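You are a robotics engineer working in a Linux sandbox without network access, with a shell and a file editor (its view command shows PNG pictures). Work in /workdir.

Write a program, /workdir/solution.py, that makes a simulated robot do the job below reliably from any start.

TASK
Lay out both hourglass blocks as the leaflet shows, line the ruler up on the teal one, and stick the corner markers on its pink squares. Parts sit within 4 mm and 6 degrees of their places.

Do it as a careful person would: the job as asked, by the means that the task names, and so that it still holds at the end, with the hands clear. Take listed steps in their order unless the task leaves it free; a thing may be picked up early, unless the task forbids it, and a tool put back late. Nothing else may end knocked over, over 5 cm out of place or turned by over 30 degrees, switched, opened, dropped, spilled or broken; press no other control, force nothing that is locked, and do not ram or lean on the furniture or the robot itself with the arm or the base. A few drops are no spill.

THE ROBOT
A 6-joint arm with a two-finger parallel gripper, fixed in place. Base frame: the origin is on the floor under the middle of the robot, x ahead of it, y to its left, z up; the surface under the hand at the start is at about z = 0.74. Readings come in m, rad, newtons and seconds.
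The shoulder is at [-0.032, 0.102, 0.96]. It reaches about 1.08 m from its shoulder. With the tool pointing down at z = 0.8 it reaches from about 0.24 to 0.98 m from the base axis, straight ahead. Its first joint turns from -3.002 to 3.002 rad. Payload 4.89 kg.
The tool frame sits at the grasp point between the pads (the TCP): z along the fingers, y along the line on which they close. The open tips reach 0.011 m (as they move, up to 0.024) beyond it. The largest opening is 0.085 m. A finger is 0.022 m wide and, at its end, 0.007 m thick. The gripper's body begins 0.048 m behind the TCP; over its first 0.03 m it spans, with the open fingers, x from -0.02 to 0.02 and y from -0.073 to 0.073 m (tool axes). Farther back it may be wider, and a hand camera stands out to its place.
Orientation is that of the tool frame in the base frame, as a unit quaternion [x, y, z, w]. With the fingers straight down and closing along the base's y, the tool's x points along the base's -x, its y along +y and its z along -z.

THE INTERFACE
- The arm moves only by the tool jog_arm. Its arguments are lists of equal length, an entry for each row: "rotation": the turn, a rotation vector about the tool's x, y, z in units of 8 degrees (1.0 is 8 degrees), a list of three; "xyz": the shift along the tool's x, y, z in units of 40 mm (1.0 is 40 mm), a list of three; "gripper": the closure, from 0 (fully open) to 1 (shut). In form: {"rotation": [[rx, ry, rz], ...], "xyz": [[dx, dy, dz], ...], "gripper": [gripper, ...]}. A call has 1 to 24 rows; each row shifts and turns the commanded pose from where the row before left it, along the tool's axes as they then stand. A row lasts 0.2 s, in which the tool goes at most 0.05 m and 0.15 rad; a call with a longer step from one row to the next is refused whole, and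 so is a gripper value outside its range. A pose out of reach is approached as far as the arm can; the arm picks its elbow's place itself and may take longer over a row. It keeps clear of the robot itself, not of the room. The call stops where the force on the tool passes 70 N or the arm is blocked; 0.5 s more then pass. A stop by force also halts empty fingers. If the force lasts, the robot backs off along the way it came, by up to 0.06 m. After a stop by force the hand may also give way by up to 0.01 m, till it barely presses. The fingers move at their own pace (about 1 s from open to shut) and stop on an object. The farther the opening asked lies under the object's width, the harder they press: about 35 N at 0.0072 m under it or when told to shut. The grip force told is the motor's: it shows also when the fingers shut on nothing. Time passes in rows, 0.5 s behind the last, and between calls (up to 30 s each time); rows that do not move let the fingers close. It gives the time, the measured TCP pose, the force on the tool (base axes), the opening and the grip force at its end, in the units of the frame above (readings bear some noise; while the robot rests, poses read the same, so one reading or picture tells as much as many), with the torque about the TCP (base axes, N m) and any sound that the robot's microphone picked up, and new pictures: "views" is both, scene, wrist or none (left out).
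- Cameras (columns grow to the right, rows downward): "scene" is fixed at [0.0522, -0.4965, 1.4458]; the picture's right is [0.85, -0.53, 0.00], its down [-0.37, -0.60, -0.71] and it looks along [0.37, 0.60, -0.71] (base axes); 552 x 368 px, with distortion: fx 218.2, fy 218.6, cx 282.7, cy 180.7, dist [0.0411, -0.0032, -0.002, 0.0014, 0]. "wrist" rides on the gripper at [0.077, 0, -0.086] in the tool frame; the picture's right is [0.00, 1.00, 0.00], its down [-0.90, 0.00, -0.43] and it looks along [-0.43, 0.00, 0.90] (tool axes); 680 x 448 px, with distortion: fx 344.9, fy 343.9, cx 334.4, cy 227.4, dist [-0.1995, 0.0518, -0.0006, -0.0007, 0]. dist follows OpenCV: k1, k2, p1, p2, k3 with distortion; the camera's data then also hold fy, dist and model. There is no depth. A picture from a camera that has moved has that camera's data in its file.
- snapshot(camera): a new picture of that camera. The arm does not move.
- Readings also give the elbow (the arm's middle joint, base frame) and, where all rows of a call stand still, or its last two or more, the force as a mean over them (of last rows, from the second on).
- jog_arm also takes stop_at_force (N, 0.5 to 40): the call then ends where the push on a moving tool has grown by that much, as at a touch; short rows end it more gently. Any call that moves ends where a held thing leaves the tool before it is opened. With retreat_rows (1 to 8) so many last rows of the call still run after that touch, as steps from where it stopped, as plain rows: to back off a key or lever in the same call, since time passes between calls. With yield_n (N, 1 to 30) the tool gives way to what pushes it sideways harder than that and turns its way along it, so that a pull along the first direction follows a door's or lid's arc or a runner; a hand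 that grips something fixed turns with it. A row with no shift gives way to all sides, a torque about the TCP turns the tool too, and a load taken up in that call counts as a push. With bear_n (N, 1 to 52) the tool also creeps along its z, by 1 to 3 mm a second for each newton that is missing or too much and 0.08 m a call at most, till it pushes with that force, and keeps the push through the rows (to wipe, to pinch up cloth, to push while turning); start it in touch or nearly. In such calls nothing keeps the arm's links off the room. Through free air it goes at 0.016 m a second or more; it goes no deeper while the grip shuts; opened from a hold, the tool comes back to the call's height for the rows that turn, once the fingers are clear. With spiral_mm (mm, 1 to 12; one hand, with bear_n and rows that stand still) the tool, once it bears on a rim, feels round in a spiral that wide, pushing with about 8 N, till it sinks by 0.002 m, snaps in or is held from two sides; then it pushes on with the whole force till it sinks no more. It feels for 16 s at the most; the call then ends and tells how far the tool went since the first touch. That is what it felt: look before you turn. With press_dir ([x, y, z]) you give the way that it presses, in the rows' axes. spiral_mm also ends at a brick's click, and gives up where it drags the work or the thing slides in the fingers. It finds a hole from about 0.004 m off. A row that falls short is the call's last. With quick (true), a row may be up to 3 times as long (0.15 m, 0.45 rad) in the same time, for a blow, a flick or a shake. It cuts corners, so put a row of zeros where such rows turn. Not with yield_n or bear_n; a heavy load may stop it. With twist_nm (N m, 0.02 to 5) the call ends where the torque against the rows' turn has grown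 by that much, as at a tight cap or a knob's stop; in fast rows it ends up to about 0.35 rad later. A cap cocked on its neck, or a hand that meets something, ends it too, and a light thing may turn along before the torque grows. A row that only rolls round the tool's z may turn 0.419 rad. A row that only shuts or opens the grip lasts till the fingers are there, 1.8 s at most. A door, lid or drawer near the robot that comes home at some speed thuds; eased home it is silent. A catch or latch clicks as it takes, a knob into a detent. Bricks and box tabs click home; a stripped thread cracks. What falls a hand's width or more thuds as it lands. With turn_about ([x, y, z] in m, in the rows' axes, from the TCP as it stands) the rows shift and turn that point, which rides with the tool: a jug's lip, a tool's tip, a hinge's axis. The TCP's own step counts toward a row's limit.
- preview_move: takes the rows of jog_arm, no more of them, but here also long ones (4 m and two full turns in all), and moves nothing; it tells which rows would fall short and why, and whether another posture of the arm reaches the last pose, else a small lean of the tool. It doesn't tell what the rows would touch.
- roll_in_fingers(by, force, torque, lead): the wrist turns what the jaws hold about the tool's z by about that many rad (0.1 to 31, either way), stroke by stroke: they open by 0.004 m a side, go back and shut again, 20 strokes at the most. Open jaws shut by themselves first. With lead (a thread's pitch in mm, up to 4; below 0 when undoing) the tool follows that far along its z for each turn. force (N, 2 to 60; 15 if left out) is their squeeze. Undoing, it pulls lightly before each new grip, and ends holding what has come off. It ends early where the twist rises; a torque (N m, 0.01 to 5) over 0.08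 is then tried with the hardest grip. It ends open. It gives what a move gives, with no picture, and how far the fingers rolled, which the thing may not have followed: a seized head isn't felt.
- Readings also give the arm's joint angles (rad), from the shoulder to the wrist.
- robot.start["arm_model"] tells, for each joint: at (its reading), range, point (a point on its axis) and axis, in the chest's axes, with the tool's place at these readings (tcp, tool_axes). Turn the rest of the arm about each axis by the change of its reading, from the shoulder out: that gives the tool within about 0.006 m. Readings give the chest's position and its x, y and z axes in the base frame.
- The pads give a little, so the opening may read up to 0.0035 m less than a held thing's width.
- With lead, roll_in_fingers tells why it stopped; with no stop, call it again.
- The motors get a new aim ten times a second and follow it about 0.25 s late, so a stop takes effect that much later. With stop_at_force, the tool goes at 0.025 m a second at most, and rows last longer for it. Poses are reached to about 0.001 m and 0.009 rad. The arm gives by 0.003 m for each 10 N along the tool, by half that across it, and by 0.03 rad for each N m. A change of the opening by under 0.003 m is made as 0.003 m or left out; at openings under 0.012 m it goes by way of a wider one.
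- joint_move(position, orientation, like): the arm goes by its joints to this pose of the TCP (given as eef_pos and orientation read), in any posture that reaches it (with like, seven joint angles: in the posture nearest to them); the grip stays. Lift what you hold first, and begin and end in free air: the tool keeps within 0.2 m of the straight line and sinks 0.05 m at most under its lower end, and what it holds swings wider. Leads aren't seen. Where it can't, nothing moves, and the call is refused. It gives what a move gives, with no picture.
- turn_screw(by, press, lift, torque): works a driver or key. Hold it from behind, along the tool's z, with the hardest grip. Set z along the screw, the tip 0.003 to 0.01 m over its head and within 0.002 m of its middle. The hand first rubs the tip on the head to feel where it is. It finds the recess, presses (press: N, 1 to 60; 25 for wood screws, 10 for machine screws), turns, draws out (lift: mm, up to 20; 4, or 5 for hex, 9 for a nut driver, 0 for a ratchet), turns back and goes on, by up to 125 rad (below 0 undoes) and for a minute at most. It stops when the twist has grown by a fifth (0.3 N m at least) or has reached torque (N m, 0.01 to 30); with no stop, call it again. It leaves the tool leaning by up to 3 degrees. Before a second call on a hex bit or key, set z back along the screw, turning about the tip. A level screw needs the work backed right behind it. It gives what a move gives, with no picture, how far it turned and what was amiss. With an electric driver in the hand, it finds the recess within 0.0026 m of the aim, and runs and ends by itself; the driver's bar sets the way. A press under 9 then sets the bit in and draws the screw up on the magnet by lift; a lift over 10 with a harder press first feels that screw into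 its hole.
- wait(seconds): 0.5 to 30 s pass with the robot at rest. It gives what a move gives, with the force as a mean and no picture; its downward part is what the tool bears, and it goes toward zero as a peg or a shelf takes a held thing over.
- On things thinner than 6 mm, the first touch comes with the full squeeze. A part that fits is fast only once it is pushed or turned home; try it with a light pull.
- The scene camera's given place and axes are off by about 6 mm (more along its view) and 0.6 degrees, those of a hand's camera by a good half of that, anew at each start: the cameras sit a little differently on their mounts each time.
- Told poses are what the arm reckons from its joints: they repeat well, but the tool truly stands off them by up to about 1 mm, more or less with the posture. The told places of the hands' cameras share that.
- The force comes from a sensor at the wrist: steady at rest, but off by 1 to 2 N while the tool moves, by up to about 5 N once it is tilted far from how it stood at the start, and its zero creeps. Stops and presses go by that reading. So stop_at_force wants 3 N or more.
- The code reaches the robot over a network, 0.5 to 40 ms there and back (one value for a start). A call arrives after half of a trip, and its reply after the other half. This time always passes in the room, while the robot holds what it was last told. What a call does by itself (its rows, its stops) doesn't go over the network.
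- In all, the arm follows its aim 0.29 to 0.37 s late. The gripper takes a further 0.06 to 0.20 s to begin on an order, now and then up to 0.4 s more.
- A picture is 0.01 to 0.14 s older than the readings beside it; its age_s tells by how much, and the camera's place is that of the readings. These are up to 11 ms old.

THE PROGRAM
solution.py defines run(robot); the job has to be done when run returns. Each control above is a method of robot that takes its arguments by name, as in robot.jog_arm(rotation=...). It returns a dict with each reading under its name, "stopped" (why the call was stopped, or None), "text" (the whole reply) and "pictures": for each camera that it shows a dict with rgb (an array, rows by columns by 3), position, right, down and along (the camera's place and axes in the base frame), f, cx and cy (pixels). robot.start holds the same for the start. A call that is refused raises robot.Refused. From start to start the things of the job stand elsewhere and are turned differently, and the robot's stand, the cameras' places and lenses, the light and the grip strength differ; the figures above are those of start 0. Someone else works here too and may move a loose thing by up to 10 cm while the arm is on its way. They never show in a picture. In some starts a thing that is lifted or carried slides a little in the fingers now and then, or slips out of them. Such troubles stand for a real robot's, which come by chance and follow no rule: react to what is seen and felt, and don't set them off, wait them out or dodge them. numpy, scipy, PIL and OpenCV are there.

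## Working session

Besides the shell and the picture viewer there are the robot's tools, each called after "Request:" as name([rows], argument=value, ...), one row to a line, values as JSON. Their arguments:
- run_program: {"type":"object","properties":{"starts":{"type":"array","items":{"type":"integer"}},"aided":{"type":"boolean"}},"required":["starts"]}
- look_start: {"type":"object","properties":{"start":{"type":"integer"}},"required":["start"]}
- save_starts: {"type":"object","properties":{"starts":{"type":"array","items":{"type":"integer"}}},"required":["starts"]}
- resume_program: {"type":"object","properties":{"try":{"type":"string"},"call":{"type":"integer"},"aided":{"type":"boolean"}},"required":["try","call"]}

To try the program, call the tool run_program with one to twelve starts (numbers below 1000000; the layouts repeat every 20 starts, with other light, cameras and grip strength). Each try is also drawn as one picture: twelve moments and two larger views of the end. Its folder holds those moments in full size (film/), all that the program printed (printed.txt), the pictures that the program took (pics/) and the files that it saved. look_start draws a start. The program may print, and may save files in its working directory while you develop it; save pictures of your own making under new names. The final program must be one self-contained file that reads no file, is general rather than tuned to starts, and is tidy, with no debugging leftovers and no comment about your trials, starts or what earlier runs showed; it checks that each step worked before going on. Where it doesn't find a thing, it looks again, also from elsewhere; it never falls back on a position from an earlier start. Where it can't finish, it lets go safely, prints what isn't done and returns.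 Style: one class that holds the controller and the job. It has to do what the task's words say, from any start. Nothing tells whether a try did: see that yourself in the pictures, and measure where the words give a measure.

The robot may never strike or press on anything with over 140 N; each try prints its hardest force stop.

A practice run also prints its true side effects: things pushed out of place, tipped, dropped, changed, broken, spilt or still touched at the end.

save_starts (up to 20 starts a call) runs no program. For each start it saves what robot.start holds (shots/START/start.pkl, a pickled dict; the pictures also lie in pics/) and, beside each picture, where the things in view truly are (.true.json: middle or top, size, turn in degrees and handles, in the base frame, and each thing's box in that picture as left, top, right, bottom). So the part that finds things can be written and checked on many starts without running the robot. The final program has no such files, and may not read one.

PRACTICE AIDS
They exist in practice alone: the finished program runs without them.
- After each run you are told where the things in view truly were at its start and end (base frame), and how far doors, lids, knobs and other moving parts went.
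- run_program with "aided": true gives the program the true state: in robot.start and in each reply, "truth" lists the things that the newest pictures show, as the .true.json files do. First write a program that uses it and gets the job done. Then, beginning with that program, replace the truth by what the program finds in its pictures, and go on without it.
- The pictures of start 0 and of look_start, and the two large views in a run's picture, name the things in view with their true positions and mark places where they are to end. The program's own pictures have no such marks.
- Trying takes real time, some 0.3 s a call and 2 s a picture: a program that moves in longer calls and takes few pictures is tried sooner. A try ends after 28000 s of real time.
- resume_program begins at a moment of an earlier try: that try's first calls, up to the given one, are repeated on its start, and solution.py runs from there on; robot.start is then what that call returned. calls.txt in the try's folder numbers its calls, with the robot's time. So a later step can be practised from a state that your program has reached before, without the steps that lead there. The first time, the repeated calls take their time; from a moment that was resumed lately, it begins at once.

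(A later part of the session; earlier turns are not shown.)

Request:
run_program(starts=[6,10,18,2,104,7], aided=true)

```text
start 6: the program ran to its end; ended at 735 s after 569 calls; force stops 0; side effects: none; picture: runs/037_start6/film.png
truly, at the start (base frame, m): gridded layout board middle [0.573, 0.18, 0.756], turned -45.0 degrees; white triangle patch middle [0.43, 0.352, 0.752], turned 45.0 degrees; navy triangle patch middle [0.231, 0.459, 0.749], turned -140.0 degrees; white triangle patch middle [0.765, -0.166, 0.752], turned -43.0 degrees; navy triangle patch middle [0.43, 0.112, 0.752], turned -50.0 degrees; teal triangle patch middle [0.364, 0.418, 0.752], turned 45.0 degrees; white triangle patch middle [0.635, -0.079, 0.752], turned -135.0 degrees; teal triangle patch middle [0.29, 0.155, 0.75], turned 14.0 degrees; white triangle patch middle [0.523, -0.038, 0.752], turned 90.0 degrees; knobbed square ruler middle [0.846, 0.002, 0.761], turned 136.0 degrees; white corner marker middle [0.351, 0.536, 0.752], turned 124.0 degrees; white corner marker middle [0.166, 0.376, 0.749], turned 134.0 degrees; white corner marker middle [0.238, 0.225, 0.752], turned -52.0 degrees; brown project board middle [0.535, 0.141, 0.744], turned -45.0 degrees
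truly, at the end (base frame, m): gridded layout board middle [0.574, 0.181, 0.756], turned -45.0 degrees; white triangle patch middle [0.606, 0.167, 0.764], turned 45.0 degrees; navy triangle patch middle [0.537, 0.235, 0.764], turned -135.0 degrees; white triangle patch middle [0.537, 0.277, 0.764], turned -45.0 degrees; navy triangle patch middle [0.496, 0.276, 0.764], turned 45.0 degrees; teal triangle patch middle [0.606, 0.125, 0.764], turned 135.0 degrees; white triangle patch middle [0.496, 0.234, 0.764], turned 135.0 degrees; teal triangle patch middle [0.647, 0.167, 0.764], turned -45.0 degrees; white triangle patch middle [0.648, 0.126, 0.764], turned -135.0 degrees; knobbed square ruler middle [0.626, 0.119, 0.781], turned -45.0 degrees; white corner marker middle [0.546, 0.132, 0.775], turned 45.0 degrees; white corner marker middle [0.628, 0.052, 0.775], turned -45.0 degrees; white corner marker middle [0.707, 0.134, 0.775], turned -134.0 degrees; brown project board middle [0.535, 0.142, 0.744], turned -45.0 degrees; hourglass blocks leaflet middle [0.718, 0.36, 0.873], turned -49.0 degrees
# 440 [0, 90, 0] w-m[-85,46,20] w-m[25,12,23] w-u[-89,-24,20]
All parts are in their places.

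start 10: the program ran to its end; ended at 759 s after 631 calls; force stops 0; side effects: none; picture: runs/037_start10/film.png
truly, at the start (base frame, m): gridded layout board middle [0.68, 0.286, 0.756], turned -45.0 degrees; white triangle patch middle [0.536, 0.458, 0.752], turned 45.0 degrees; navy triangle patch middle [0.355, 0.434, 0.752], turned -135.0 degrees; white triangle patch middle [0.878, -0.104, 0.752], turned 1.0 degrees; navy triangle patch middle [0.483, 0.184, 0.752], turned -77.0 degrees; teal triangle patch middle [0.471, 0.644, 0.752], turned 100.0 degrees; white triangle patch middle [0.71, -0.001, 0.752], turned 58.0 degrees; teal triangle patch middle [0.398, 0.339, 0.752], turned 130.0 degrees; white triangle patch middle [0.585, 0.116, 0.752], turned 30.0 degrees; knobbed square ruler middle [0.969, 0.107, 0.761], turned 27.0 degrees; white corner marker middle [0.298, 0.491, 0.752], turned 48.0 degrees; white corner marker middle [0.45, 0.517, 0.752], turned 158.0 degrees; brown project board middle [0.641, 0.247, 0.744], turned -45.0 degrees
truly, at the end (base frame, m): gridded layout board middle [0.68, 0.287, 0.756], turned -45.0 degrees; white triangle patch middle [0.753, 0.231, 0.764], turned -135.0 degrees; navy triangle patch middle [0.644, 0.342, 0.764], turned -135.0 degrees; white triangle patch middle [0.644, 0.383, 0.764], turned -45.0 degrees; navy triangle patch middle [0.603, 0.382, 0.764], turned 45.0 degrees; teal triangle patch middle [0.754, 0.273, 0.764], turned -45.0 degrees; white triangle patch middle [0.712, 0.273, 0.764], turned 45.0 degrees; teal triangle patch middle [0.712, 0.231, 0.764], turned 134.0 degrees; white triangle patch middle [0.602, 0.34, 0.764], turned 135.0 degrees; knobbed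 square ruler middle [0.732, 0.225, 0.781], turned -45.0 degrees; white corner marker middle [0.813, 0.239, 0.775], turned 45.0 degrees; white corner marker middle [0.731, 0.158, 0.775], turned -135.0 degrees; white corner marker middle [0.652, 0.238, 0.775], turned 45.0 degrees; brown project board middle [0.641, 0.248, 0.744], turned -45.0 degrees; hourglass blocks leaflet middle [0.805, 0.52, 0.873], turned -50.0 degrees
The patch slipped out of the fingers.
# 481 [90, 0, 90] w-m[-90,-24,20] w-u[41,-22,23] w-u[-91,48,20]
All parts are in their places.

start 18: the program ran to its end; ended at 813 s after 610 calls; force stops 0; side effects: none; picture: runs/037_start18/film.png
truly, at the start (base frame, m): gridded layout board middle [0.506, 0.328, 0.756], turned -45.0 degrees; white triangle patch middle [0.361, 0.499, 0.752], turned 45.0 degrees; navy triangle patch middle [0.072, 0.456, 0.752], turned -32.0 degrees; white triangle patch middle [0.724, -0.045, 0.753], turned -160.0 degrees; navy triangle patch middle [0.321, 0.201, 0.75], turned -84.0 degrees; teal triangle patch middle [0.315, 0.663, 0.752], turned 143.0 degrees; white triangle patch middle [0.53, 0.029, 0.752], turned 94.0 degrees; teal triangle patch middle [0.247, 0.409, 0.752], turned -135.0 degrees; white triangle patch middle [0.429, 0.118, 0.752], turned -39.0 degrees; knobbed square ruler middle [0.795, 0.121, 0.761], turned 45.0 degrees; white corner marker middle [0.26, 0.521, 0.752], turned 69.0 degrees; white corner marker middle [0.278, 0.32, 0.752], turned 140.0 degrees; white corner marker middle [0.164, 0.5, 0.752], turned -77.0 degrees; brown project board middle [0.467, 0.289, 0.744], turned -45.0 degrees
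truly, at the end (base frame, m): gridded layout board middle [0.506, 0.328, 0.756], turned -45.0 degrees; white triangle patch middle [0.469, 0.424, 0.764], turned -45.0 degrees; navy triangle patch middle [0.47, 0.383, 0.764], turned -135.0 degrees; white triangle patch middle [0.538, 0.314, 0.764], turned 45.0 degrees; navy triangle patch middle [0.428, 0.423, 0.764], turned 46.0 degrees; teal triangle patch middle [0.58, 0.314, 0.764], turned -45.0 degrees; white triangle patch middle [0.58, 0.273, 0.764], turned -135.0 degrees; teal triangle patch middle [0.538, 0.273, 0.764], turned 135.0 degrees; white triangle patch middle [0.429, 0.382, 0.764], turned 135.0 degrees; knobbed square ruler middle [0.559, 0.267, 0.781], turned -45.0 degrees; white corner marker middle [0.56, 0.199, 0.775], turned 45.0 degrees; white corner marker middle [0.478, 0.279, 0.775], turned 46.0 degrees; white corner marker middle [0.64, 0.28, 0.775], turned -135.0 degrees; brown project board middle [0.467, 0.289, 0.744], turned -45.0 degrees; hourglass blocks leaflet middle [0.638, 0.531, 0.873], turned -48.0 degrees
# 435 [90, 0, 90] w-m[-90,-23,19] w-m[83,44,40] w-u[92,45,23]
All parts are in their places.

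start 2: the program ran to its end; ended at 695 s after 548 calls; force stops 0; side effects: none; picture: runs/037_start2/film.png
truly, at the start (base frame, m): gridded layout board middle [0.636, 0.26, 0.756], turned -44.0 degrees; white triangle patch middle [0.49, 0.43, 0.752], turned 46.0 degrees; navy triangle patch middle [0.37, 0.462, 0.752], turned -136.0 degrees; white triangle patch middle [0.815, -0.12, 0.752], turned 76.0 degrees; navy triangle patch middle [0.461, 0.161, 0.752], turned -151.0 degrees; teal triangle patch middle [0.414, 0.578, 0.752], turned 121.0 degrees; white triangle patch middle [0.681, -0.026, 0.752], turned -158.0 degrees; teal triangle patch middle [0.378, 0.305, 0.752], turned -49.0 degrees; white triangle patch middle [0.578, 0.071, 0.752], turned 162.0 degrees; knobbed square ruler middle [0.922, 0.058, 0.761], turned 75.0 degrees; white corner marker middle [0.478, 0.514, 0.752], turned 94.0 degrees; white corner marker middle [0.204, 0.427, 0.75], turned -23.0 degrees; white corner marker middle [0.267, 0.439, 0.752], turned 63.0 degrees
truly, at the end (base frame, m): gridded layout board middle [0.636, 0.261, 0.756], turned -44.0 degrees; white triangle patch middle [0.711, 0.207, 0.764], turned -134.0 degrees; navy triangle patch middle [0.558, 0.355, 0.764], turned 46.0 degrees; white triangle patch middle [0.669, 0.248, 0.764], turned 46.0 degrees; navy triangle patch middle [0.599, 0.315, 0.764], turned -134.0 degrees; teal triangle patch middle [0.67, 0.206, 0.764], turned 137.0 degrees; white triangle patch middle [0.599, 0.357, 0.764], turned -44.0 degrees; teal triangle patch middle [0.71, 0.248, 0.764], turned -44.0 degrees; white triangle patch middle [0.558, 0.314, 0.764], turned 136.0 degrees; knobbed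 square ruler middle [0.69, 0.2, 0.781], turned -44.0 degrees; white corner marker middle [0.692, 0.133, 0.775], turned 46.0 degrees; white corner marker middle [0.609, 0.212, 0.775], turned 47.0 degrees; white corner marker middle [0.77, 0.216, 0.775], turned 138.0 degrees; brown project board middle [0.598, 0.221, 0.744], turned -44.0 degrees; hourglass blocks leaflet middle [0.785, 0.459, 0.873], turned -44.0 degrees
# 437 [0, 90, 0] w-m[44,-21,23] w-m[-91,46,20] w-u[-88,-23,20]
All parts are in their places.

start 104: the program ran to its end; ended at 768 s after 587 calls; force stops 0; side effects: none; picture: runs/037_start104/film.png
truly, at the start (base frame, m): gridded layout board middle [0.644, 0.251, 0.756], turned -45.0 degrees; white triangle patch middle [0.5, 0.423, 0.752], turned 45.0 degrees; navy triangle patch middle [0.236, 0.394, 0.752], turned -66.0 degrees; white triangle patch middle [0.798, -0.134, 0.752], turned 174.0 degrees; navy triangle patch middle [0.434, 0.163, 0.752], turned 137.0 degrees; teal triangle patch middle [0.425, 0.536, 0.752], turned -53.0 degrees; white triangle patch middle [0.661, -0.04, 0.752], turned 94.0 degrees; teal triangle patch middle [0.386, 0.333, 0.752], turned -135.0 degrees; white triangle patch middle [0.59, 0.077, 0.752], turned -45.0 degrees; knobbed square ruler middle [0.943, 0.038, 0.761], turned 25.0 degrees; white corner marker middle [0.445, 0.264, 0.752], turned -176.0 degrees; white corner marker middle [0.322, 0.424, 0.752], turned 60.0 degrees; white corner marker middle [0.342, 0.509, 0.752], turned 73.0 degrees
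truly, at the end (base frame, m): gridded layout board middle [0.644, 0.251, 0.756], turned -45.0 degrees; white triangle patch middle [0.567, 0.305, 0.764], turned 135.0 degrees; navy triangle patch middle [0.567, 0.346, 0.764], turned 45.0 degrees; white triangle patch middle [0.608, 0.347, 0.764], turned -45.0 degrees; navy triangle patch middle [0.608, 0.306, 0.764], turned -135.0 degrees; teal triangle patch middle [0.718, 0.238, 0.764], turned -45.0 degrees; white triangle patch middle [0.718, 0.196, 0.764], turned -134.0 degrees; teal triangle patch middle [0.677, 0.196, 0.764], turned 135.0 degrees; white triangle patch middle [0.676, 0.238, 0.764], turned 45.0 degrees; knobbed square ruler middle [0.697, 0.191, 0.781], turned -45.0 degrees; white corner marker middle [0.697, 0.123, 0.775], turned -45.0 degrees; white corner marker middle [0.617, 0.203, 0.775], turned -135.0 degrees; white corner marker middle [0.779, 0.203, 0.775], turned 45.0 degrees; brown project board middle [0.605, 0.212, 0.744], turned -45.0 degrees; hourglass blocks leaflet middle [0.841, 0.43, 0.873], turned -32.0 degrees
# 415 [90, 0, 90] w-m[-89,-25,18] w-m[83,47,36] w-u[-92,48,20]
All parts are in their places.

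start 7: the program ran to its end; ended at 774 s after 593 calls; force stops 0; side effects: none; picture: runs/037_start7/film.png
truly, at the start (base frame, m): gridded layout board middle [0.538, 0.357, 0.756], turned -45.0 degrees; white triangle patch middle [0.394, 0.529, 0.752], turned 45.0 degrees; navy triangle patch middle [0.195, 0.487, 0.752], turned 57.0 degrees; white triangle patch middle [0.754, -0.031, 0.751], turned -33.0 degrees; navy triangle patch middle [0.373, 0.289, 0.752], turned 171.0 degrees; teal triangle patch middle [0.333, 0.571, 0.752], turned 45.0 degrees; white triangle patch middle [0.629, -0.051, 0.749], turned -43.0 degrees; teal triangle patch middle [0.28, 0.439, 0.752], turned -135.0 degrees; white triangle patch middle [0.474, 0.168, 0.752], turned -49.0 degrees; knobbed square ruler middle [0.844, 0.145, 0.761], turned -10.0 degrees; white corner marker middle [0.282, 0.671, 0.752], turned -149.0 degrees; white corner marker middle [0.325, 0.371, 0.752], turned -20.0 degrees; white corner marker middle [0.379, 0.667, 0.75], turned -152.0 degrees; brown project board middle [0.499, 0.318, 0.744], turned -45.0 degrees; hourglass blocks leaflet middle [0.724, 0.532, 0.873], turned -51.0 degrees
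truly, at the end (base frame, m): gridded layout board middle [0.538, 0.358, 0.756], turned -45.0 degrees; white triangle patch middle [0.461, 0.412, 0.764], turned 136.0 degrees; navy triangle patch middle [0.46, 0.453, 0.764], turned 45.0 degrees; white triangle patch middle [0.57, 0.344, 0.764], turned 45.0 degrees; navy triangle patch middle [0.502, 0.412, 0.764], turned -135.0 degrees; teal triangle patch middle [0.611, 0.344, 0.764], turned -45.0 degrees; white triangle patch middle [0.502, 0.454, 0.764], turned -45.0 degrees; teal triangle patch middle [0.571, 0.302, 0.764], turned 135.0 degrees; white triangle patch middle [0.612, 0.303, 0.764], turned -135.0 degrees; knobbed square ruler middle [0.591, 0.296, 0.781], turned -45.0 degrees; white corner marker middle [0.671, 0.309, 0.775], turned -134.0 degrees; white corner marker middle [0.591, 0.227, 0.775], turned -134.0 degrees; white corner marker middle [0.509, 0.309, 0.775], turned -45.0 degrees; brown project board middle [0.499, 0.318, 0.744], turned -45.0 degrees; hourglass blocks leaflet middle [0.724, 0.532, 0.873], turned -51.0 degrees
# 448 [90, 0, 90] w-m[-92,-24,20] w-u[42,-21,23] w-u[-90,48,20]
All parts are in their places.
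```

```bash
cd /workdir && ls && wc -l src/*.py && cat build.py
```

```text
build.py
core.py
dev_base.py
dev_metro.py
dev_show.py
dev_util.py
ed.py
exp1.py
exp2.py
exp3.py
exp_far.py
exp_hem.py
exp_search.py
exp_up.py
exp_up2.py
exp_wall.py
exp_wedge.py
exp_ww.py
mk686.py
mk_sights.py
mkresume.py
odd.sh
pics
replay.py
runs
shots
solution.py
src
start0
t_aim.py
t_cal.py
t_cal2.py
t_detect.py
t_locate.py
t_miss.py
t_paste.py
t_show.py
t_truth.py
t_up.py
t_up2.py
t_wall.py
t_wall2.py
t_ww.py
t_ww2.py
t_ww3.py
tmp
trace_dev.py
  181 src/a_head.py
  157 src/b_init.py
  387 src/c_vision.py
  224 src/d_world.py
  281 src/e_hand.py
  221 src/f_job.py
 1451 total
import glob,sys
text=''.join(open(f).read() for f in sorted(glob.glob('src/*.py')))
open('core.py','w').write(text)
for extra in sys.argv[1:]: text+='\n\n'+open(extra).read()
open('solution.py','w').write(text)
```

```bash
cd /workdir && cat src/a_head.py src/b_init.py src/c_vision.py
```

```text
"""Lays out two hourglass blocks, lines the ruler up on the teal one and sticks on its corner markers.

Poses are 4x4 matrices in the base frame unless their name says otherwise. The layout board's frame
lies in the middle of its top, x to the right and y toward the back fence; the mat's lies on the mat,
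under the board's first place. A part's frame lies in the middle of its underside; a patch's apex
points along its -y. The hand's frame is the tool's, turned upright: z points away from the fingers
and x away from the camera. A marker that stands on a narrow side after a fall is a part of its own
kind, "upended", with its long way along x.
"""
from itertools import cycle, product
from types import SimpleNamespace

import cv2
import numpy as np
from scipy.spatial.transform import Rotation

MM = 0.001
DEG = np.pi / 180
UP = np.array([0.0, 0.0, 1.0])
HAND_TO_TOOL = np.diag([-1.0, 1.0, -1.0, 1.0])

# The kit.
INCH = 25.4 * MM
BLOCK = 4.5 * INCH
BLOCK_CENTRES = ((-92.85 * MM, 12.85 * MM), (62.15 * MM, 12.85 * MM))
BOARD = np.array([(-165, -90), (165, -90), (165, 90), (-165, 90)]) * MM
BOARD_THICKNESS = 12 * MM
MAT_THICKNESS = 8 * MM
DESK_HEIGHT = 0.74
FENCES = np.array([(-157.7, 70.4, 161.4, 77.6), (-157.7, -44.2, -150.5, 70.4),
                   (-2.7, -44.2, 4.6, 70.4)]) * MM
FENCE_HEIGHT = 4 * MM
PATCH_CORNERS = np.array([(-55.9, 27.5), (0.0, -28.4), (55.9, 27.5)]) * MM
PATCH_FROM_CENTRE = 29.15 * MM
RULER_HALF = 3 * INCH
PINK_SQUARES = np.array([(48.1, 66.2), (48.1, -48.1), (-66.2, -48.1)]) * MM
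PINK_HALF = 10 * MM
KNOB = np.array([8.8, -8.8]) * MM
KNOB_TOP = 27 * MM
MARKER_HALF = 9.4 * MM
THICKNESS = {"patch": 8 * MM, "marker": 9 * MM, "upended": 2 * MARKER_HALF, "ruler": 3 * MM}
UNIT_SQUARE = np.array([(-1, -1), (1, -1), (1, 1), (-1, 1)])
OUTLINE = {"patch": PATCH_CORNERS, "marker": UNIT_SQUARE * MARKER_HALF,
           "upended": UNIT_SQUARE * (MARKER_HALF, THICKNESS["marker"] / 2), "ruler": UNIT_SQUARE * RULER_HALF}
GRIP_WIDTH = {"patch": 55 * MM, "marker": 19 * MM, "upended": 19 * MM, "ruler": 22 * MM}

# The desk, in the mat's frame: the leaflet leans behind the mat, and a wall runs past its right end.
MAT = np.array([-0.42, -0.21, 0.42, 0.10])
DESK_FRONT = -0.245
LEAFLET_HALF = 0.3
LEAFLET_FOOT = 0.116
WALL = 0.565

# The leaflet's order: each block's colours, and for each side its outward turn and how far from its
# place a patch is set down so that the fingers have room. From there it is slid home.
BLOCK_COLOURS = (("navy", "white", "navy", "white"), ("white", "teal", "white", "teal"))
SIDES = (("left", 90 * DEG, (13 * MM, -4 * MM)), ("back", 0.0, (18 * MM, -13 * MM)),
         ("right", -90 * DEG, (14 * MM, -12 * MM)), ("front", 180 * DEG, (0.0, -25 * MM)))

# How near its place a part is brought, and how near it has to be in the end.
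GOOD = {"patch": (2.0 * MM, 2.5 * DEG), "ruler": (1.8 * MM, 1.0 * DEG), "marker": (1.8 * MM, 3.5 * DEG)}
ALLOWED = (3.2 * MM, 4.5 * DEG)
SLIDING = (45 * MM, 2.5 * DEG)

# The places in the mat's frame that are looked at in a search. Each new search shifts the close views.
OVERVIEWS = ((0.0, -0.07), (0.3, -0.07), (-0.32, -0.07))
CLOSE_VIEWS = ((0.0, 0.0), (-0.25, 0.03), (-0.25, -0.16), (-0.48, -0.14), (-0.48, 0.08), (0.0, -0.17),
               (0.25, -0.16), (0.42, -0.14), (0.42, 0.08), (0.25, 0.03))
SEARCH_SHIFTS = ((0.0, 0.0), (0.06, 0.08), (-0.08, 0.08), (0.08, -0.05), (-0.1, -0.05))

# The tilts, in degrees, at which a part that leans on an edge is looked for.
TILTS = {"patch": (8, 16, 24), "marker": (12, 24, 36, 48), "upended": (12,), "ruler": (6,)}

# How far a fit may shift and turn a part that lies anyhow, and one that lies flat at a known height.
ANY_WAY = (0.005, 0.005, 0.005, 0.15, 0.15, 0.1)
FLAT = (0.005, 0.005, 0, 0, 0, 0.1)

# The hand: how far the fingertips reach beyond the TCP at each opening; the half width, thickness and
# height over the tip of a pad and of its backing; and where the camera rides.
FULL_OPENING = 85 * MM
TIP_REACH = np.array([(0, 23.9), (21, 24.1), (34, 23.1), (51, 20.9), (59, 19), (68, 17), (85, 11)]) * MM
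FINGER_HALF_WIDTH = 11 * MM
FINGER_THICKNESS = 8 * MM
FINGER_TIERS = ((FINGER_HALF_WIDTH, FINGER_THICKNESS, 0.0), (8 * MM, 12.5 * MM, 2.5 * MM))
CAMERA_PLACE = np.array([-0.077, 0.0, 0.086])
CAMERA_ALONG = np.array([0.43, 0.0, -0.903])

# The wrist: how far it may turn, how far it is above the TCP, and where the forearm ends beside it.
WRIST_LIMIT = 162 * DEG
WRIST_HEIGHT = 0.25
FOREARM_END = np.array([-0.06, -0.185, 0.0])

# How far the hand may lean when it lays a part, and how far the fingertips may stay above their usual depth.
MOST_LEAN = {"patch": 20 * DEG, "marker": 10 * DEG, "ruler": 25 * DEG}
MOST_RISE = {"patch": 3.2 * MM, "marker": 4.2 * MM, "upended": 5 * MM, "ruler": 3.2 * MM}

# How far the hand leans when it lets an upended marker go, so that this falls flat.
TIPPING_LEAN = 40 * DEG


def frame(x=0.0, y=0.0, z=0.0, yaw=0.0):
    """A level pose."""
    c, s = np.cos(yaw), np.sin(yaw)
    return np.array([[c, -s, 0, x], [s, c, 0, y], [0, 0, 1, z], [0, 0, 0, 1.0]])


def twist(shift=(0, 0, 0), turn=(0, 0, 0)):
    """The pose made of a shift and a rotation vector."""
    pose = np.eye(4)
    pose[:3, :3] = cv2.Rodrigues(np.array(turn, float))[0]
    pose[:3, 3] = shift
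    return pose


def between(start, end):
    """The pose `end` as seen from `start`."""
    return np.linalg.solve(start, end)


def transform(pose, points):
    return np.asarray(points, float) @ pose[:3, :3].T + pose[:3, 3]


def turn_of(pose):
    return Rotation.from_matrix(pose[:3, :3]).as_rotvec()


def yaw_of(pose):
    return np.arctan2(pose[1, 0] - pose[0, 1], pose[0, 0] + pose[1, 1])


def tilt_of(pose):
    return np.arccos(min(1.0, abs(pose[2, 2])))


def levelled(pose):
    return frame(*pose[:3, 3], yaw_of(pose))


def raised(pose, height):
    """The pose lifted to at least a height."""
    return frame(z=max(0.0, height - pose[2, 3])) @ pose


def distance(first, second):
    """The level distance between two poses."""
    return np.linalg.norm(first[:2, 3] - second[:2, 3])


def wrap(angle, period=2 * np.pi):
    return (angle + period / 2) % period - period / 2


def rectangle(x0, y0, x1, y1):
    return np.array([(x0, y0), (x1, y0), (x1, y1), (x0, y1)])


def square(half, x=0.0, y=0.0):
    return rectangle(x - half, y - half, x + half, y + half)


def at_height(outline, *heights):
    """The corners of an outline at each of the heights."""
    return np.array([(x, y, z) for z in heights for x, y in outline])


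def shared(first, second):
    """The corners of the area that two convex sets of points share, seen from above."""
    hulls = [cv2.convexHull((points[:, :2] / MM).astype(np.float32)) for points in (first, second)]
    area, corners = cv2.intersectConvexConvex(*hulls)
    return corners.reshape(-1, 2) * MM if area > 0.5 else np.empty((0, 2))


def overlap(first, second):
    return len(shared(first, second)) > 0


def tip_reach(opening):
    return np.interp(opening, *TIP_REACH.T)


class HourglassJob:
    """The controller and the job."""

    def __init__(self, robot):
        self.robot = robot
        self.state = robot.start
        self.aim = self.hand()
        self.asked_opening = FULL_OPENING
        self.mount = np.eye(4)
        self.shapes = self.kit_shapes()
        self.steps = self.leaflet_steps()
        self.board = None
        self.mat = None
        self.parts = []
        self.held = None
        self.failures = []
        self.unsearched = []
        self.marker_fell = False
        self.base_axis = np.add(self.state["chest position"], robot.start["arm_model"]["point"][0])[:2]
        x, y = self.aim[:2, 3] - self.base_axis
        self.arm_offset = np.hypot(x, y) * np.sin(np.arctan2(y, x) - self.state["joint angles"][0])

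    # ------------------------------------------------------------------ the arm

    def hand(self):
        turn = Rotation.from_quat(self.state["orientation"]).as_rotvec()
        return twist(self.state["eef_pos"], turn) @ HAND_TO_TOOL

    def opening(self):
        return self.state["grip_width"]

    def arm_heading(self, place):
        """The direction in which the arm stretches when the hand is over a place."""
        x, y = place[:2] - self.base_axis
        return np.arctan2(y, x) - np.arcsin(np.clip(self.arm_offset / np.hypot(x, y), -1, 1))

    def wrist_turn(self, hand):
        return wrap(yaw_of(hand) - self.arm_heading(hand[:3, 3]))

    def route(self, start, goal, step):
        """Hand poses along a straight line that bends round the arm's base and never overturns the wrist."""
        ends = np.array([start[:3, 3], goal[:3, 3]])
        nearest = min(0.32, *np.linalg.norm(ends[:, :2] - self.base_axis, axis=1))
        turns = [self.wrist_turn(start), self.wrist_turn(goal)]
        leans = np.array([turn_of(between(levelled(pose), pose)) for pose in (start, goal)])

        def pose_at(share):
            place = ends[0] + share * (ends[1] - ends[0])
            outward = place[:2] - self.base_axis
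            place[:2] = self.base_axis + outward * max(1.0, nearest / np.linalg.norm(outward))
            yaw = self.arm_heading(place) + turns[0] + share * (turns[1] - turns[0])
            return frame(*place, yaw) @ twist(turn=leans[0] + share * (leans[1] - leans[0]))

        count = 1
        while True:
            poses = [pose_at(share) for share in np.linspace(0, 1, count + 1)]
            steps = [between(a, b) for a, b in zip(poses, poses[1:])]
            excess = max(max(np.linalg.norm(s[:3, 3]) / step, np.linalg.norm(turn_of(s)) / 0.13) for s in steps)
            if excess <= 1:
                return poses[1:]
            count = int(np.ceil(count * excess))

    def rows(self, poses):
        """The arguments of jog_arm that lead from each pose to the next."""
        steps = [between(a @ HAND_TO_TOOL, b @ HAND_TO_TOOL) for a, b in zip(poses, poses[1:])]
        return {"xyz": [(s[:3, 3] / 0.04).tolist() for s in steps],
                "rotation": [(turn_of(s) / (8 * DEG)).tolist() for s in steps],
                "gripper": [float(np.clip(1 - self.asked_opening / FULL_OPENING, 0, 1))] * len(steps)}

    def follow(self, poses, **options):
        """Moves the hand through the poses; tells whether it went all the way."""
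        for first in range(0, len(poses), 24):
            leg = poses[first:first + 24]
            self.state = self.robot.jog_arm(**self.rows([self.aim, *leg]), **options)
            miss = np.linalg.norm(between(leg[-1], self.hand())[:3, 3])
            if self.state["stopped"] or "out of reach" in self.state["text"] or miss > 6 * MM:
                self.aim = self.hand()
                return False
            self.aim = leg[-1]
        return True

    def move(self, goal, step=0.04, **options):
        return self.follow(self.route(self.aim, goal, step) + [goal], **options)

    def move_exactly(self, goal, step=0.04):
        """Moves, then takes out what the joints' stickiness has left over; tells whether the hand is there."""
        arrived = self.move(goal, step)
        for _ in range(3):
            error = between(self.hand(), goal)
            if not arrived or np.linalg.norm(error[:3, 3]) < 0.7 * MM and np.linalg.norm(turn_of(error)) < 0.6 * DEG:
                break
            arrived = self.move(self.aim @ error)
        return arrived and distance(self.hand(), goal) < 2.5 * MM

    def set_opening(self, opening):
        self.asked_opening = min(opening, FULL_OPENING)
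        self.follow([self.aim])

    def travel(self, goal, height):
        """Goes to a pose by way of a height at which the fingers clear everything."""
        if distance(self.aim, goal) < 0.02 and abs(wrap(yaw_of(goal) - yaw_of(self.aim))) < 10 * DEG:
            return self.move(goal)
        stops = [self.aim, raised(self.aim, height), raised(goal, height), goal]
        poses = [pose for a, b in zip(stops, stops[1:]) if not np.allclose(a, b) for pose in self.route(a, b, 0.04)]
        return self.follow(poses + [goal])

    def reachable(self, *goals):
        """Whether the arm can go to each of the poses in turn."""
        poses = [self.aim]
        for goal in goals:
            route = self.route(poses[-1], goal, 0.1)
            poses += route[::-(len(route) // 8 + 1)][::-1]
        try:
            return "would fall short" not in self.robot.preview_move(**self.rows(poses))["text"]
        except self.robot.Refused:
            return False

    def intrusion(self, hand, opening):
        """How far the hand or the forearm reaches into the space that the leaflet or the wall may take up."""
        tip, side = tip_reach(opening), opening / 2 + FINGER_THICKNESS
        corners = np.vstack([at_height(rectangle(-0.012, -side, 0.012, side), -tip),
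                             at_height(rectangle(-0.021, -side - 0.027, 0.021, side + 0.027), 0.037 - tip),
                             at_height(rectangle(-0.105, -0.025, 0.06, 0.025), 0.075),
                             at_height(square(0.05), WRIST_HEIGHT)])
        wrist = transform(hand, UP * WRIST_HEIGHT)
        forearm = transform(frame(*wrist, self.arm_heading(wrist)), FOREARM_END)
        x, y, z = transform(np.linalg.inv(self.mat), [*transform(hand, corners), forearm]).T
        into_leaflet = (y - LEAFLET_FOOT - 0.53 * z)[(abs(x) < LEAFLET_HALF) & (z < 0.28)]
        return max(0.0, x.max() - WALL, *into_leaflet)

    def can_look_from(self, hand):
        return self.intrusion(hand, FULL_OPENING) == 0 and self.reachable(hand)

    def travel_height(self):
        """The hand's height at which whatever it carries clears everything on the desk."""
        tops = [corners[:, 2].max() for corners in self.obstacles(self.parts)]
        return max(self.board[2, 3] + 0.02, *tops) + 0.048

    @staticmethod
    def looking_at(place, yaw, gap, pitch=0.0, roll=0.0):
        """The hand's pose from which the camera sees a place, `gap` away, clear of the fingers."""
        hand = frame(yaw=yaw) @ twist(turn=(0, pitch, 0)) @ twist(turn=(roll, 0, 0))
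        sight = transform(twist(turn=(0, 10 * DEG, 0)), CAMERA_ALONG)
        return twist(place - transform(hand, CAMERA_PLACE + gap * sight)) @ hand

    def look(self):
        return self.view_of(self.robot.snapshot(camera="wrist")["pictures"]["wrist"])

    def look_at(self, place, yaw, gap, rolls=(0.0,)):
        """A picture of a place from as nearly straight above as the arm and the wall allow, or rolled to one side."""
        for evasion, pitch, roll in product((0, -14), (10, 0, -10, -20, -30), rolls):
            pose = self.looking_at(place, yaw, gap, pitch * DEG, roll + evasion * DEG)
            if self.can_look_from(pose):
                self.travel(pose, self.travel_height())
                break
        return self.look()

    # ------------------------------------------------------------------ shapes

    @staticmethod
    def shape(lines, spacing):
        """Sample points along lines given as (from, to, kind, side).

        Kind is 0 for an edge, 1 for a bright line and -1 for a dark one. A line with a side shows
< truncated lines 346-482 >
        pixels = self.project(view, points)
        seen = self.in_sight(view, pixels, 1)
        return np.median(self.sample(view.rgb, pixels[seen]), axis=0) + 3 if seen.mean() > 0.3 else None

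    # ------------------------------------------------------------------ finding shapes

    def matches(self, view, shape, area, half_size, cell, yaws, count, least):
        """Level poses in the plane of `area` at which the shape's top lines lie on edges, best first."""
        top = ~shape.sides.any(axis=1) | (shape.points[:, 2] == FENCE_HEIGHT)
        points, tangents = shape.points[top], shape.tangents[top]
        radius = int(np.linalg.norm(points[:, :2], axis=1).max() / cell) + 2
        cells = (np.array(half_size) / cell).astype(int)
        xs, ys = (np.arange(-n - radius, n + radius + 1) * cell for n in cells)
        plane = np.dstack([*np.meshgrid(xs, ys), np.full((len(ys), len(xs)), np.median(points[:, 2]))])
        pixels = self.project(view, transform(area, plane))
        pixel_size = np.linalg.norm(self.camera(view)[:3, 3] - area[:3, 3]) / view.focal[0]
        smooth = cv2.GaussianBlur(view.rgb, (0, 0), max(0.3, 0.4 * cell / pixel_size))
        seen = cv2.erode(self.in_sight(view, pixels, 1).astype(np.uint8), np.ones((5, 5), np.uint8))
        field = self.edge_field(self.sample(smooth, pixels)) * seen[..., None]
        best = np.full((2 * cells[1] + 1, 2 * cells[0] + 1), -1.0, np.float32)
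        best_yaw = np.zeros_like(best)
        for yaw in yaws:
            spots = (transform(frame(yaw=yaw), points)[:, :2] / cell).round().astype(int) + radius
            stencil = np.zeros((2 * radius + 1, 2 * radius + 1, 2), np.float32)
            np.add.at(stencil, (spots[:, 1], spots[:, 0]), self.doubled(transform(frame(yaw=yaw), tangents)))
            score = cv2.matchTemplate(field, stencil, cv2.TM_CCORR) / len(points)
            best_yaw[score > best] = yaw
            best = np.maximum(best, score)
        peaks = np.argwhere((best == cv2.dilate(best, np.ones((9, 9), np.uint8))) & (best > least))
        peaks = peaks[np.argsort(-best[tuple(peaks.T)])][:count]
        return [area @ frame(xs[col + radius], ys[row + radius], 0, best_yaw[row, col]) for row, col in peaks]

    def best_shift(self, view, shape, pose, shifts):
        """How well one of the shifts brings the shape's lines onto edges, and the pose after it."""
        pixels, directions, seen = self.drawn(view, shape, pose)
        if seen.sum() < 10:
            return 0.0, pose
        moves = self.project(view, pose[:3, 3] + shifts) - self.project(view, pose[:3, 3])
        field = self.sample(view.field, pixels[seen][None] + moves[:, None])
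        scores = np.einsum("spc,pc->s", field, self.doubled(directions[seen])) / (seen.sum() + 10)
        return scores.max(), frame(*shifts[scores.argmax()]) @ pose

    def search(self, views, shape, poses, radius, spread):
        """The best fit that starts from one of the poses, shifted level by up to `radius`.

        The first view tells the shift, and a second one how far along the line of sight the shape is.
        """
        sight = poses[0][:3, 3] - self.camera(views[0])[:3, 3]
        step = 1.5 * np.linalg.norm(sight) / views[0].focal[0]
        offsets = np.arange(-int(radius / step), int(radius / step) + 1) * step
        across = np.array(list(product(offsets, offsets, [0.0])))
        along = np.arange(-25, 26)[:, None] * MM * sight / np.linalg.norm(sight)
        scored = []
        for pose in poses:
            total = 0.0
            for view, shifts in zip(views, (across, along)):
                score, pose = self.best_shift(view, shape, pose, shifts)
                total += score
            scored.append((total, pose))
        best = sorted(scored, key=lambda entry: -entry[0])[:len(poses) // 40 + 1]
        return max((self.fit(views, shape, pose, spread, (4, 3, 2, 2)) for _, pose in best),
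                   key=lambda pose: sum(self.support(view, shape, pose) for view in views))

    def trace(self, view, shape, pose, reach):
        """Looks across each line, `reach` pixels to both sides, for where the picture really has it."""
        pixels, directions, seen = self.drawn(view, shape, pose)
        index = np.flatnonzero(seen)
        if len(index) == 0:
            return None
        pixels, directions, kinds = pixels[index], directions[index], shape.kinds[index, None]
        normals = directions[:, ::-1] * (-1, 1)
        across = np.arange(-2 * reach - 7, 2 * reach + 8) / 2
        grid = (pixels[:, None, None] + across[None, :, None, None] * normals[:, None, None]
                + np.array([-1.5, 0, 1.5])[None, None, :, None] * directions[:, None, None])
        profile = cv2.GaussianBlur(self.sample(view.rgb, grid).mean(axis=2), (7, 1), 1.2)
        grey = profile.mean(axis=2)
        edge = np.linalg.norm(profile[:, 5:-3] - profile[:, 3:-5], axis=2) / np.sqrt(3)
        ridge = (grey[:, 4:-4] - (grey[:, 8:] + grey[:, :-8]) / 2) * kinds
        response = np.where(kinds == 0, edge, ridge) / (grey.mean(axis=1, keepdims=True) + 20)
        left, middle, right = response[:, :-2], response[:, 1:-1], response[:, 2:]
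        across = across[5:-5]
        appeal = np.where((middle >= left) & (middle > right) & (middle > 0), middle / (abs(middle) + 0.06), 0)
        pick = np.arange(len(index)), np.argmax(appeal * np.exp(-(across / reach) ** 2), axis=1)
        bend = np.minimum(left[pick] - 2 * middle[pick] + right[pick], -1e-6)
        offset = across[pick[1]] + np.clip(0.25 * (left[pick] - right[pick]) / bend, -0.5, 0.5)
        strength = np.where(appeal[pick] > 0, middle[pick], 0)
        return SimpleNamespace(view=view, index=index, normals=normals, offset=offset, strength=strength,
                               pixels=pixels + offset[:, None] * normals)

    def fit(self, views, shape, guess, spread, reaches=(4, 2, 2), mount_spread=None, sightings=None):
        """The pose at which the shape's lines lie best on those in the views.

        `spread` tells how far the pose may differ from the guess, along and about its own axes.
        With `mount_spread` the camera's mounting is fitted as well. `sightings` tell where each
        view by itself has the shape, if that may be far from the guess.
        """
        spread = np.array([*spread, *(mount_spread or ())]) + 1e-9
        first_mount, values = self.mount, np.zeros(len(spread))

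        def poses(values):
            change = values * spread
            mount = first_mount @ twist(change[6:9], change[9:]) if mount_spread else first_mount
            return guess @ twist(change[:3], change[3:6]), mount

        def misses(values, traces):
            pose, mount = poses(values)
            return np.concatenate([
                np.sum((self.project(t.view, transform(pose, shape.points[t.index]), t.view.told @ mount)
                        - t.pixels) * t.normals, axis=1) for t in traces])

        for reach in reaches:
            starts, sightings = sightings or [poses(values)[0]] * len(views), None
            traces = [t for t in (self.trace(view, shape, start, reach) for view, start in zip(views, starts)) if t]
            if not traces:
                break
            strength = np.concatenate([t.strength for t in traces])
            miss = misses(values, traces)
            slopes = np.stack([misses(values + step, traces) - miss for step in np.eye(len(values)) * 0.01], 1) * 100
            change = np.zeros(len(values))
            for scale in (reach / 2, reach / 3, reach / 4, reach / 4):
                weight = strength ** 2 / (strength ** 2 + 0.03 ** 2) / (1 + ((miss + slopes @ change) / scale) ** 2)
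                change = -np.linalg.solve(slopes.T * weight @ slopes + np.eye(len(values)),
                                          slopes.T * weight @ miss + values)
            values = values + change
            self.mount = poses(values)[1]
        return poses(values)[0]

    def support(self, view, shape, pose, kind=None, slack=1.2):
        """The share of the shape's points that lie on a line in the picture, to within `slack` pixels.

        For a patch or marker it is the least share among its sides, each of which has to be in sight.
        """
        traced = self.trace(view, shape, pose, 2)
        if traced is None or len(traced.index) < 20:
            return 0.0
        good = (abs(traced.offset) < slack) & (traced.strength > 0.02)
        if kind in (None, "ruler"):
            return good.mean()
        lines, shares = len(OUTLINE[kind]), []
        for line in range(lines):
            # A top edge may not stand out from the side below it, whose foot then shows instead.
            options = [good[shape.lines[traced.index] == twin] for twin in (line, line + lines)]
            shares.append(max(option.sum() / max(len(option), 5) for option in options))
        return min(shares)

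    def colour_of(self, view, kind, pose):
        """The colour of a patch or marker, or "pink" for a ruler's squares; None if it is none of the kit's."""
        if kind == "ruler":
            colours = [self.colour_at(view, transform(pose, at_height(square(PINK_HALF / 2, x, y), 0)))
                       for x, y in PINK_SQUARES]
            pink = [c[0] > 1.12 * c[1] and c[2] > 0.92 * c[1] for c in colours if c is not None]
            return "pink" if sum(pink) >= 2 else None
        inside = self.colour_at(view, self.scaled_outline(kind, pose, 0.3, 0.65))
        if inside is None:
            return None
        green, blue = np.log(inside[1] / inside[0]), np.log(inside[2] / inside[1])
        if kind == "patch" and green > 0.3 and blue < 0.27:
            return "teal"
        if kind == "patch" and blue > 0.32:
            return "navy"
        return "white" if abs(green) < 0.24 and abs(blue) < 0.27 and inside[2] > 80 else None

    @staticmethod
    def scaled_outline(kind, pose, *scales):
        """Points on a part's top outline, shrunk or grown about its middle."""
        outline = OUTLINE[kind]
        middle = outline.mean(axis=0)
        rim = np.linspace(outline, np.roll(outline, -1, axis=0), 8, endpoint=False).reshape(-1, 2) - middle
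        return transform(pose, at_height(np.vstack([middle + rim * scale for scale in scales]), THICKNESS[kind]))

    def stands_out(self, view, part, pose):
        """Whether a part's top is even and unlike what is round it, which printed outlines and letters are not.

        A marker on something white is told only by the shadow close round it.
        """
        tones = []
        for scales in ((0.3, 0.6), (1.25,), (1.5 if part.kind == "patch" else 2.0,)):
            pixels = self.project(view, self.scaled_outline(part.kind, pose, *scales))
            pixels = pixels[self.in_sight(view, pixels, 1)]
            if len(pixels) < 6:
                return False
            tones.append(np.log(self.sample(view.rgb, pixels) + 20))
        inside, close, outside = (np.median(tones[0], axis=0) - tone for tone in tones)
        unevenness, contrast = np.percentile(np.linalg.norm(inside, axis=1), 75), np.linalg.norm(outside, axis=1)
        if part.kind != "patch" and unevenness < 0.06 and np.mean(close.mean(axis=1) > 0.04) > 0.8:
            return True
        unlike = outside[:, 2] > 0.08 if part.colour == "white" else contrast > 0.15
        most_unevenness = min(0.6 * np.median(contrast), 0.12 if part.kind == "upended" else np.inf)
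        return np.mean(unlike) > 0.6 and unevenness < most_unevenness

    def is_there(self, view, part, pose):
        """Whether the picture shows the part at this pose."""
        return (self.support(view, self.shapes[part.kind], pose, part.kind) > 0.5
                and self.colour_of(view, part.kind, pose) == part.colour
                and (part.kind == "ruler" or self.stands_out(view, part, pose)))

    @staticmethod
    def variants(kind, pose, tilts=()):
        """A part's pose, turned about its middle by small steps and tilted every way by each of the tilts."""
        grain, count = {"patch": (3, 5), "marker": (7.5, 6), "upended": (7.5, 3), "ruler": (1.5, 8)}[kind]
        leans = [(0, 0, 0)] + [(tilt * np.cos(way), tilt * np.sin(way), 0)
                               for tilt in np.array(tilts) * DEG for way in np.arange(0, 360, 30) * DEG]
        middle = UP * THICKNESS[kind] / 2
        return [pose @ twist(middle, lean) @ frame(*-middle, turn * grain * DEG)
                for turn in range(-count, count + 1) for lean in leans]

    def locate(self, views, part):
        """A part's pose from two views, looked for lying flat and then leaning; None if it isn't there."""
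        kind, shape = part.kind, self.shapes[part.kind]

        def merit(pose):
            if any(self.is_mirage(view, part, pose) or not self.is_there(view, part, pose) for view in views):
                return 0.0
            return np.mean([self.support(view, shape, pose, sides) for view in views for sides in (None, kind)])

        poses = [self.search(views, shape, self.variants(kind, levelled(part.pose)), 15 * MM, ANY_WAY)]
        flat = self.fit(views, shape, self.settled(part, poses[0]), FLAT)
        if merit(flat) > max(0.8, merit(poses[0]) - 0.06):
            return flat
        poses.append(self.search(views, shape, self.variants(kind, levelled(part.pose), TILTS[kind]), 15 * MM, ANY_WAY))
        poses += [self.fit(views, shape, frame(z=rise * MM) @ poses[-1], ANY_WAY, (6, 4, 2, 2)) for rise in (-3, 3, 6)]
        best = max(poses, key=merit)
        if merit(flat) > max(0.0, merit(best) - 0.06):
            return flat
        return best if merit(best) > 0 else None

    def parts_in(self, view, kind, area, half_size):
        """The parts of a kind that lie in a level area, the clearest first."""
        shape, found = self.shapes[kind], []
        cell, yaws, count, least = {"patch": (2 * MM, np.arange(0, 360, 5), 40, 0.3),
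                                    "marker": (1.5 * MM, np.arange(0, 90, 10), 40, 0.25),
                                    "upended": (1.2 * MM, np.arange(0, 180, 10), 80, 0.25),
                                    "ruler": (2 * MM, np.arange(0, 360, 2), 40, 0.1)}[kind]
        for guess in self.matches(view, shape, area, half_size, cell, yaws * DEG, count, least):
            if self.colour_of(view, kind, guess) is None or any(distance(guess, p.pose) < 15 * MM for p in found):
                continue
            pose = self.fit([view], shape, guess, (0.005, 0.005, 0.004, 0.1, 0.1, 0.1), (6, 4, 2, 2))
            part = SimpleNamespace(kind=kind, colour=self.colour_of(view, kind, pose), pose=pose, step=None,
                                   support=self.support(view, shape, pose, kind))
            if part.colour and self.is_there(view, part, pose):
                found.append(part)
        return sorted(found, key=lambda part: -part.support)[:1 if kind == "ruler" else None]
```

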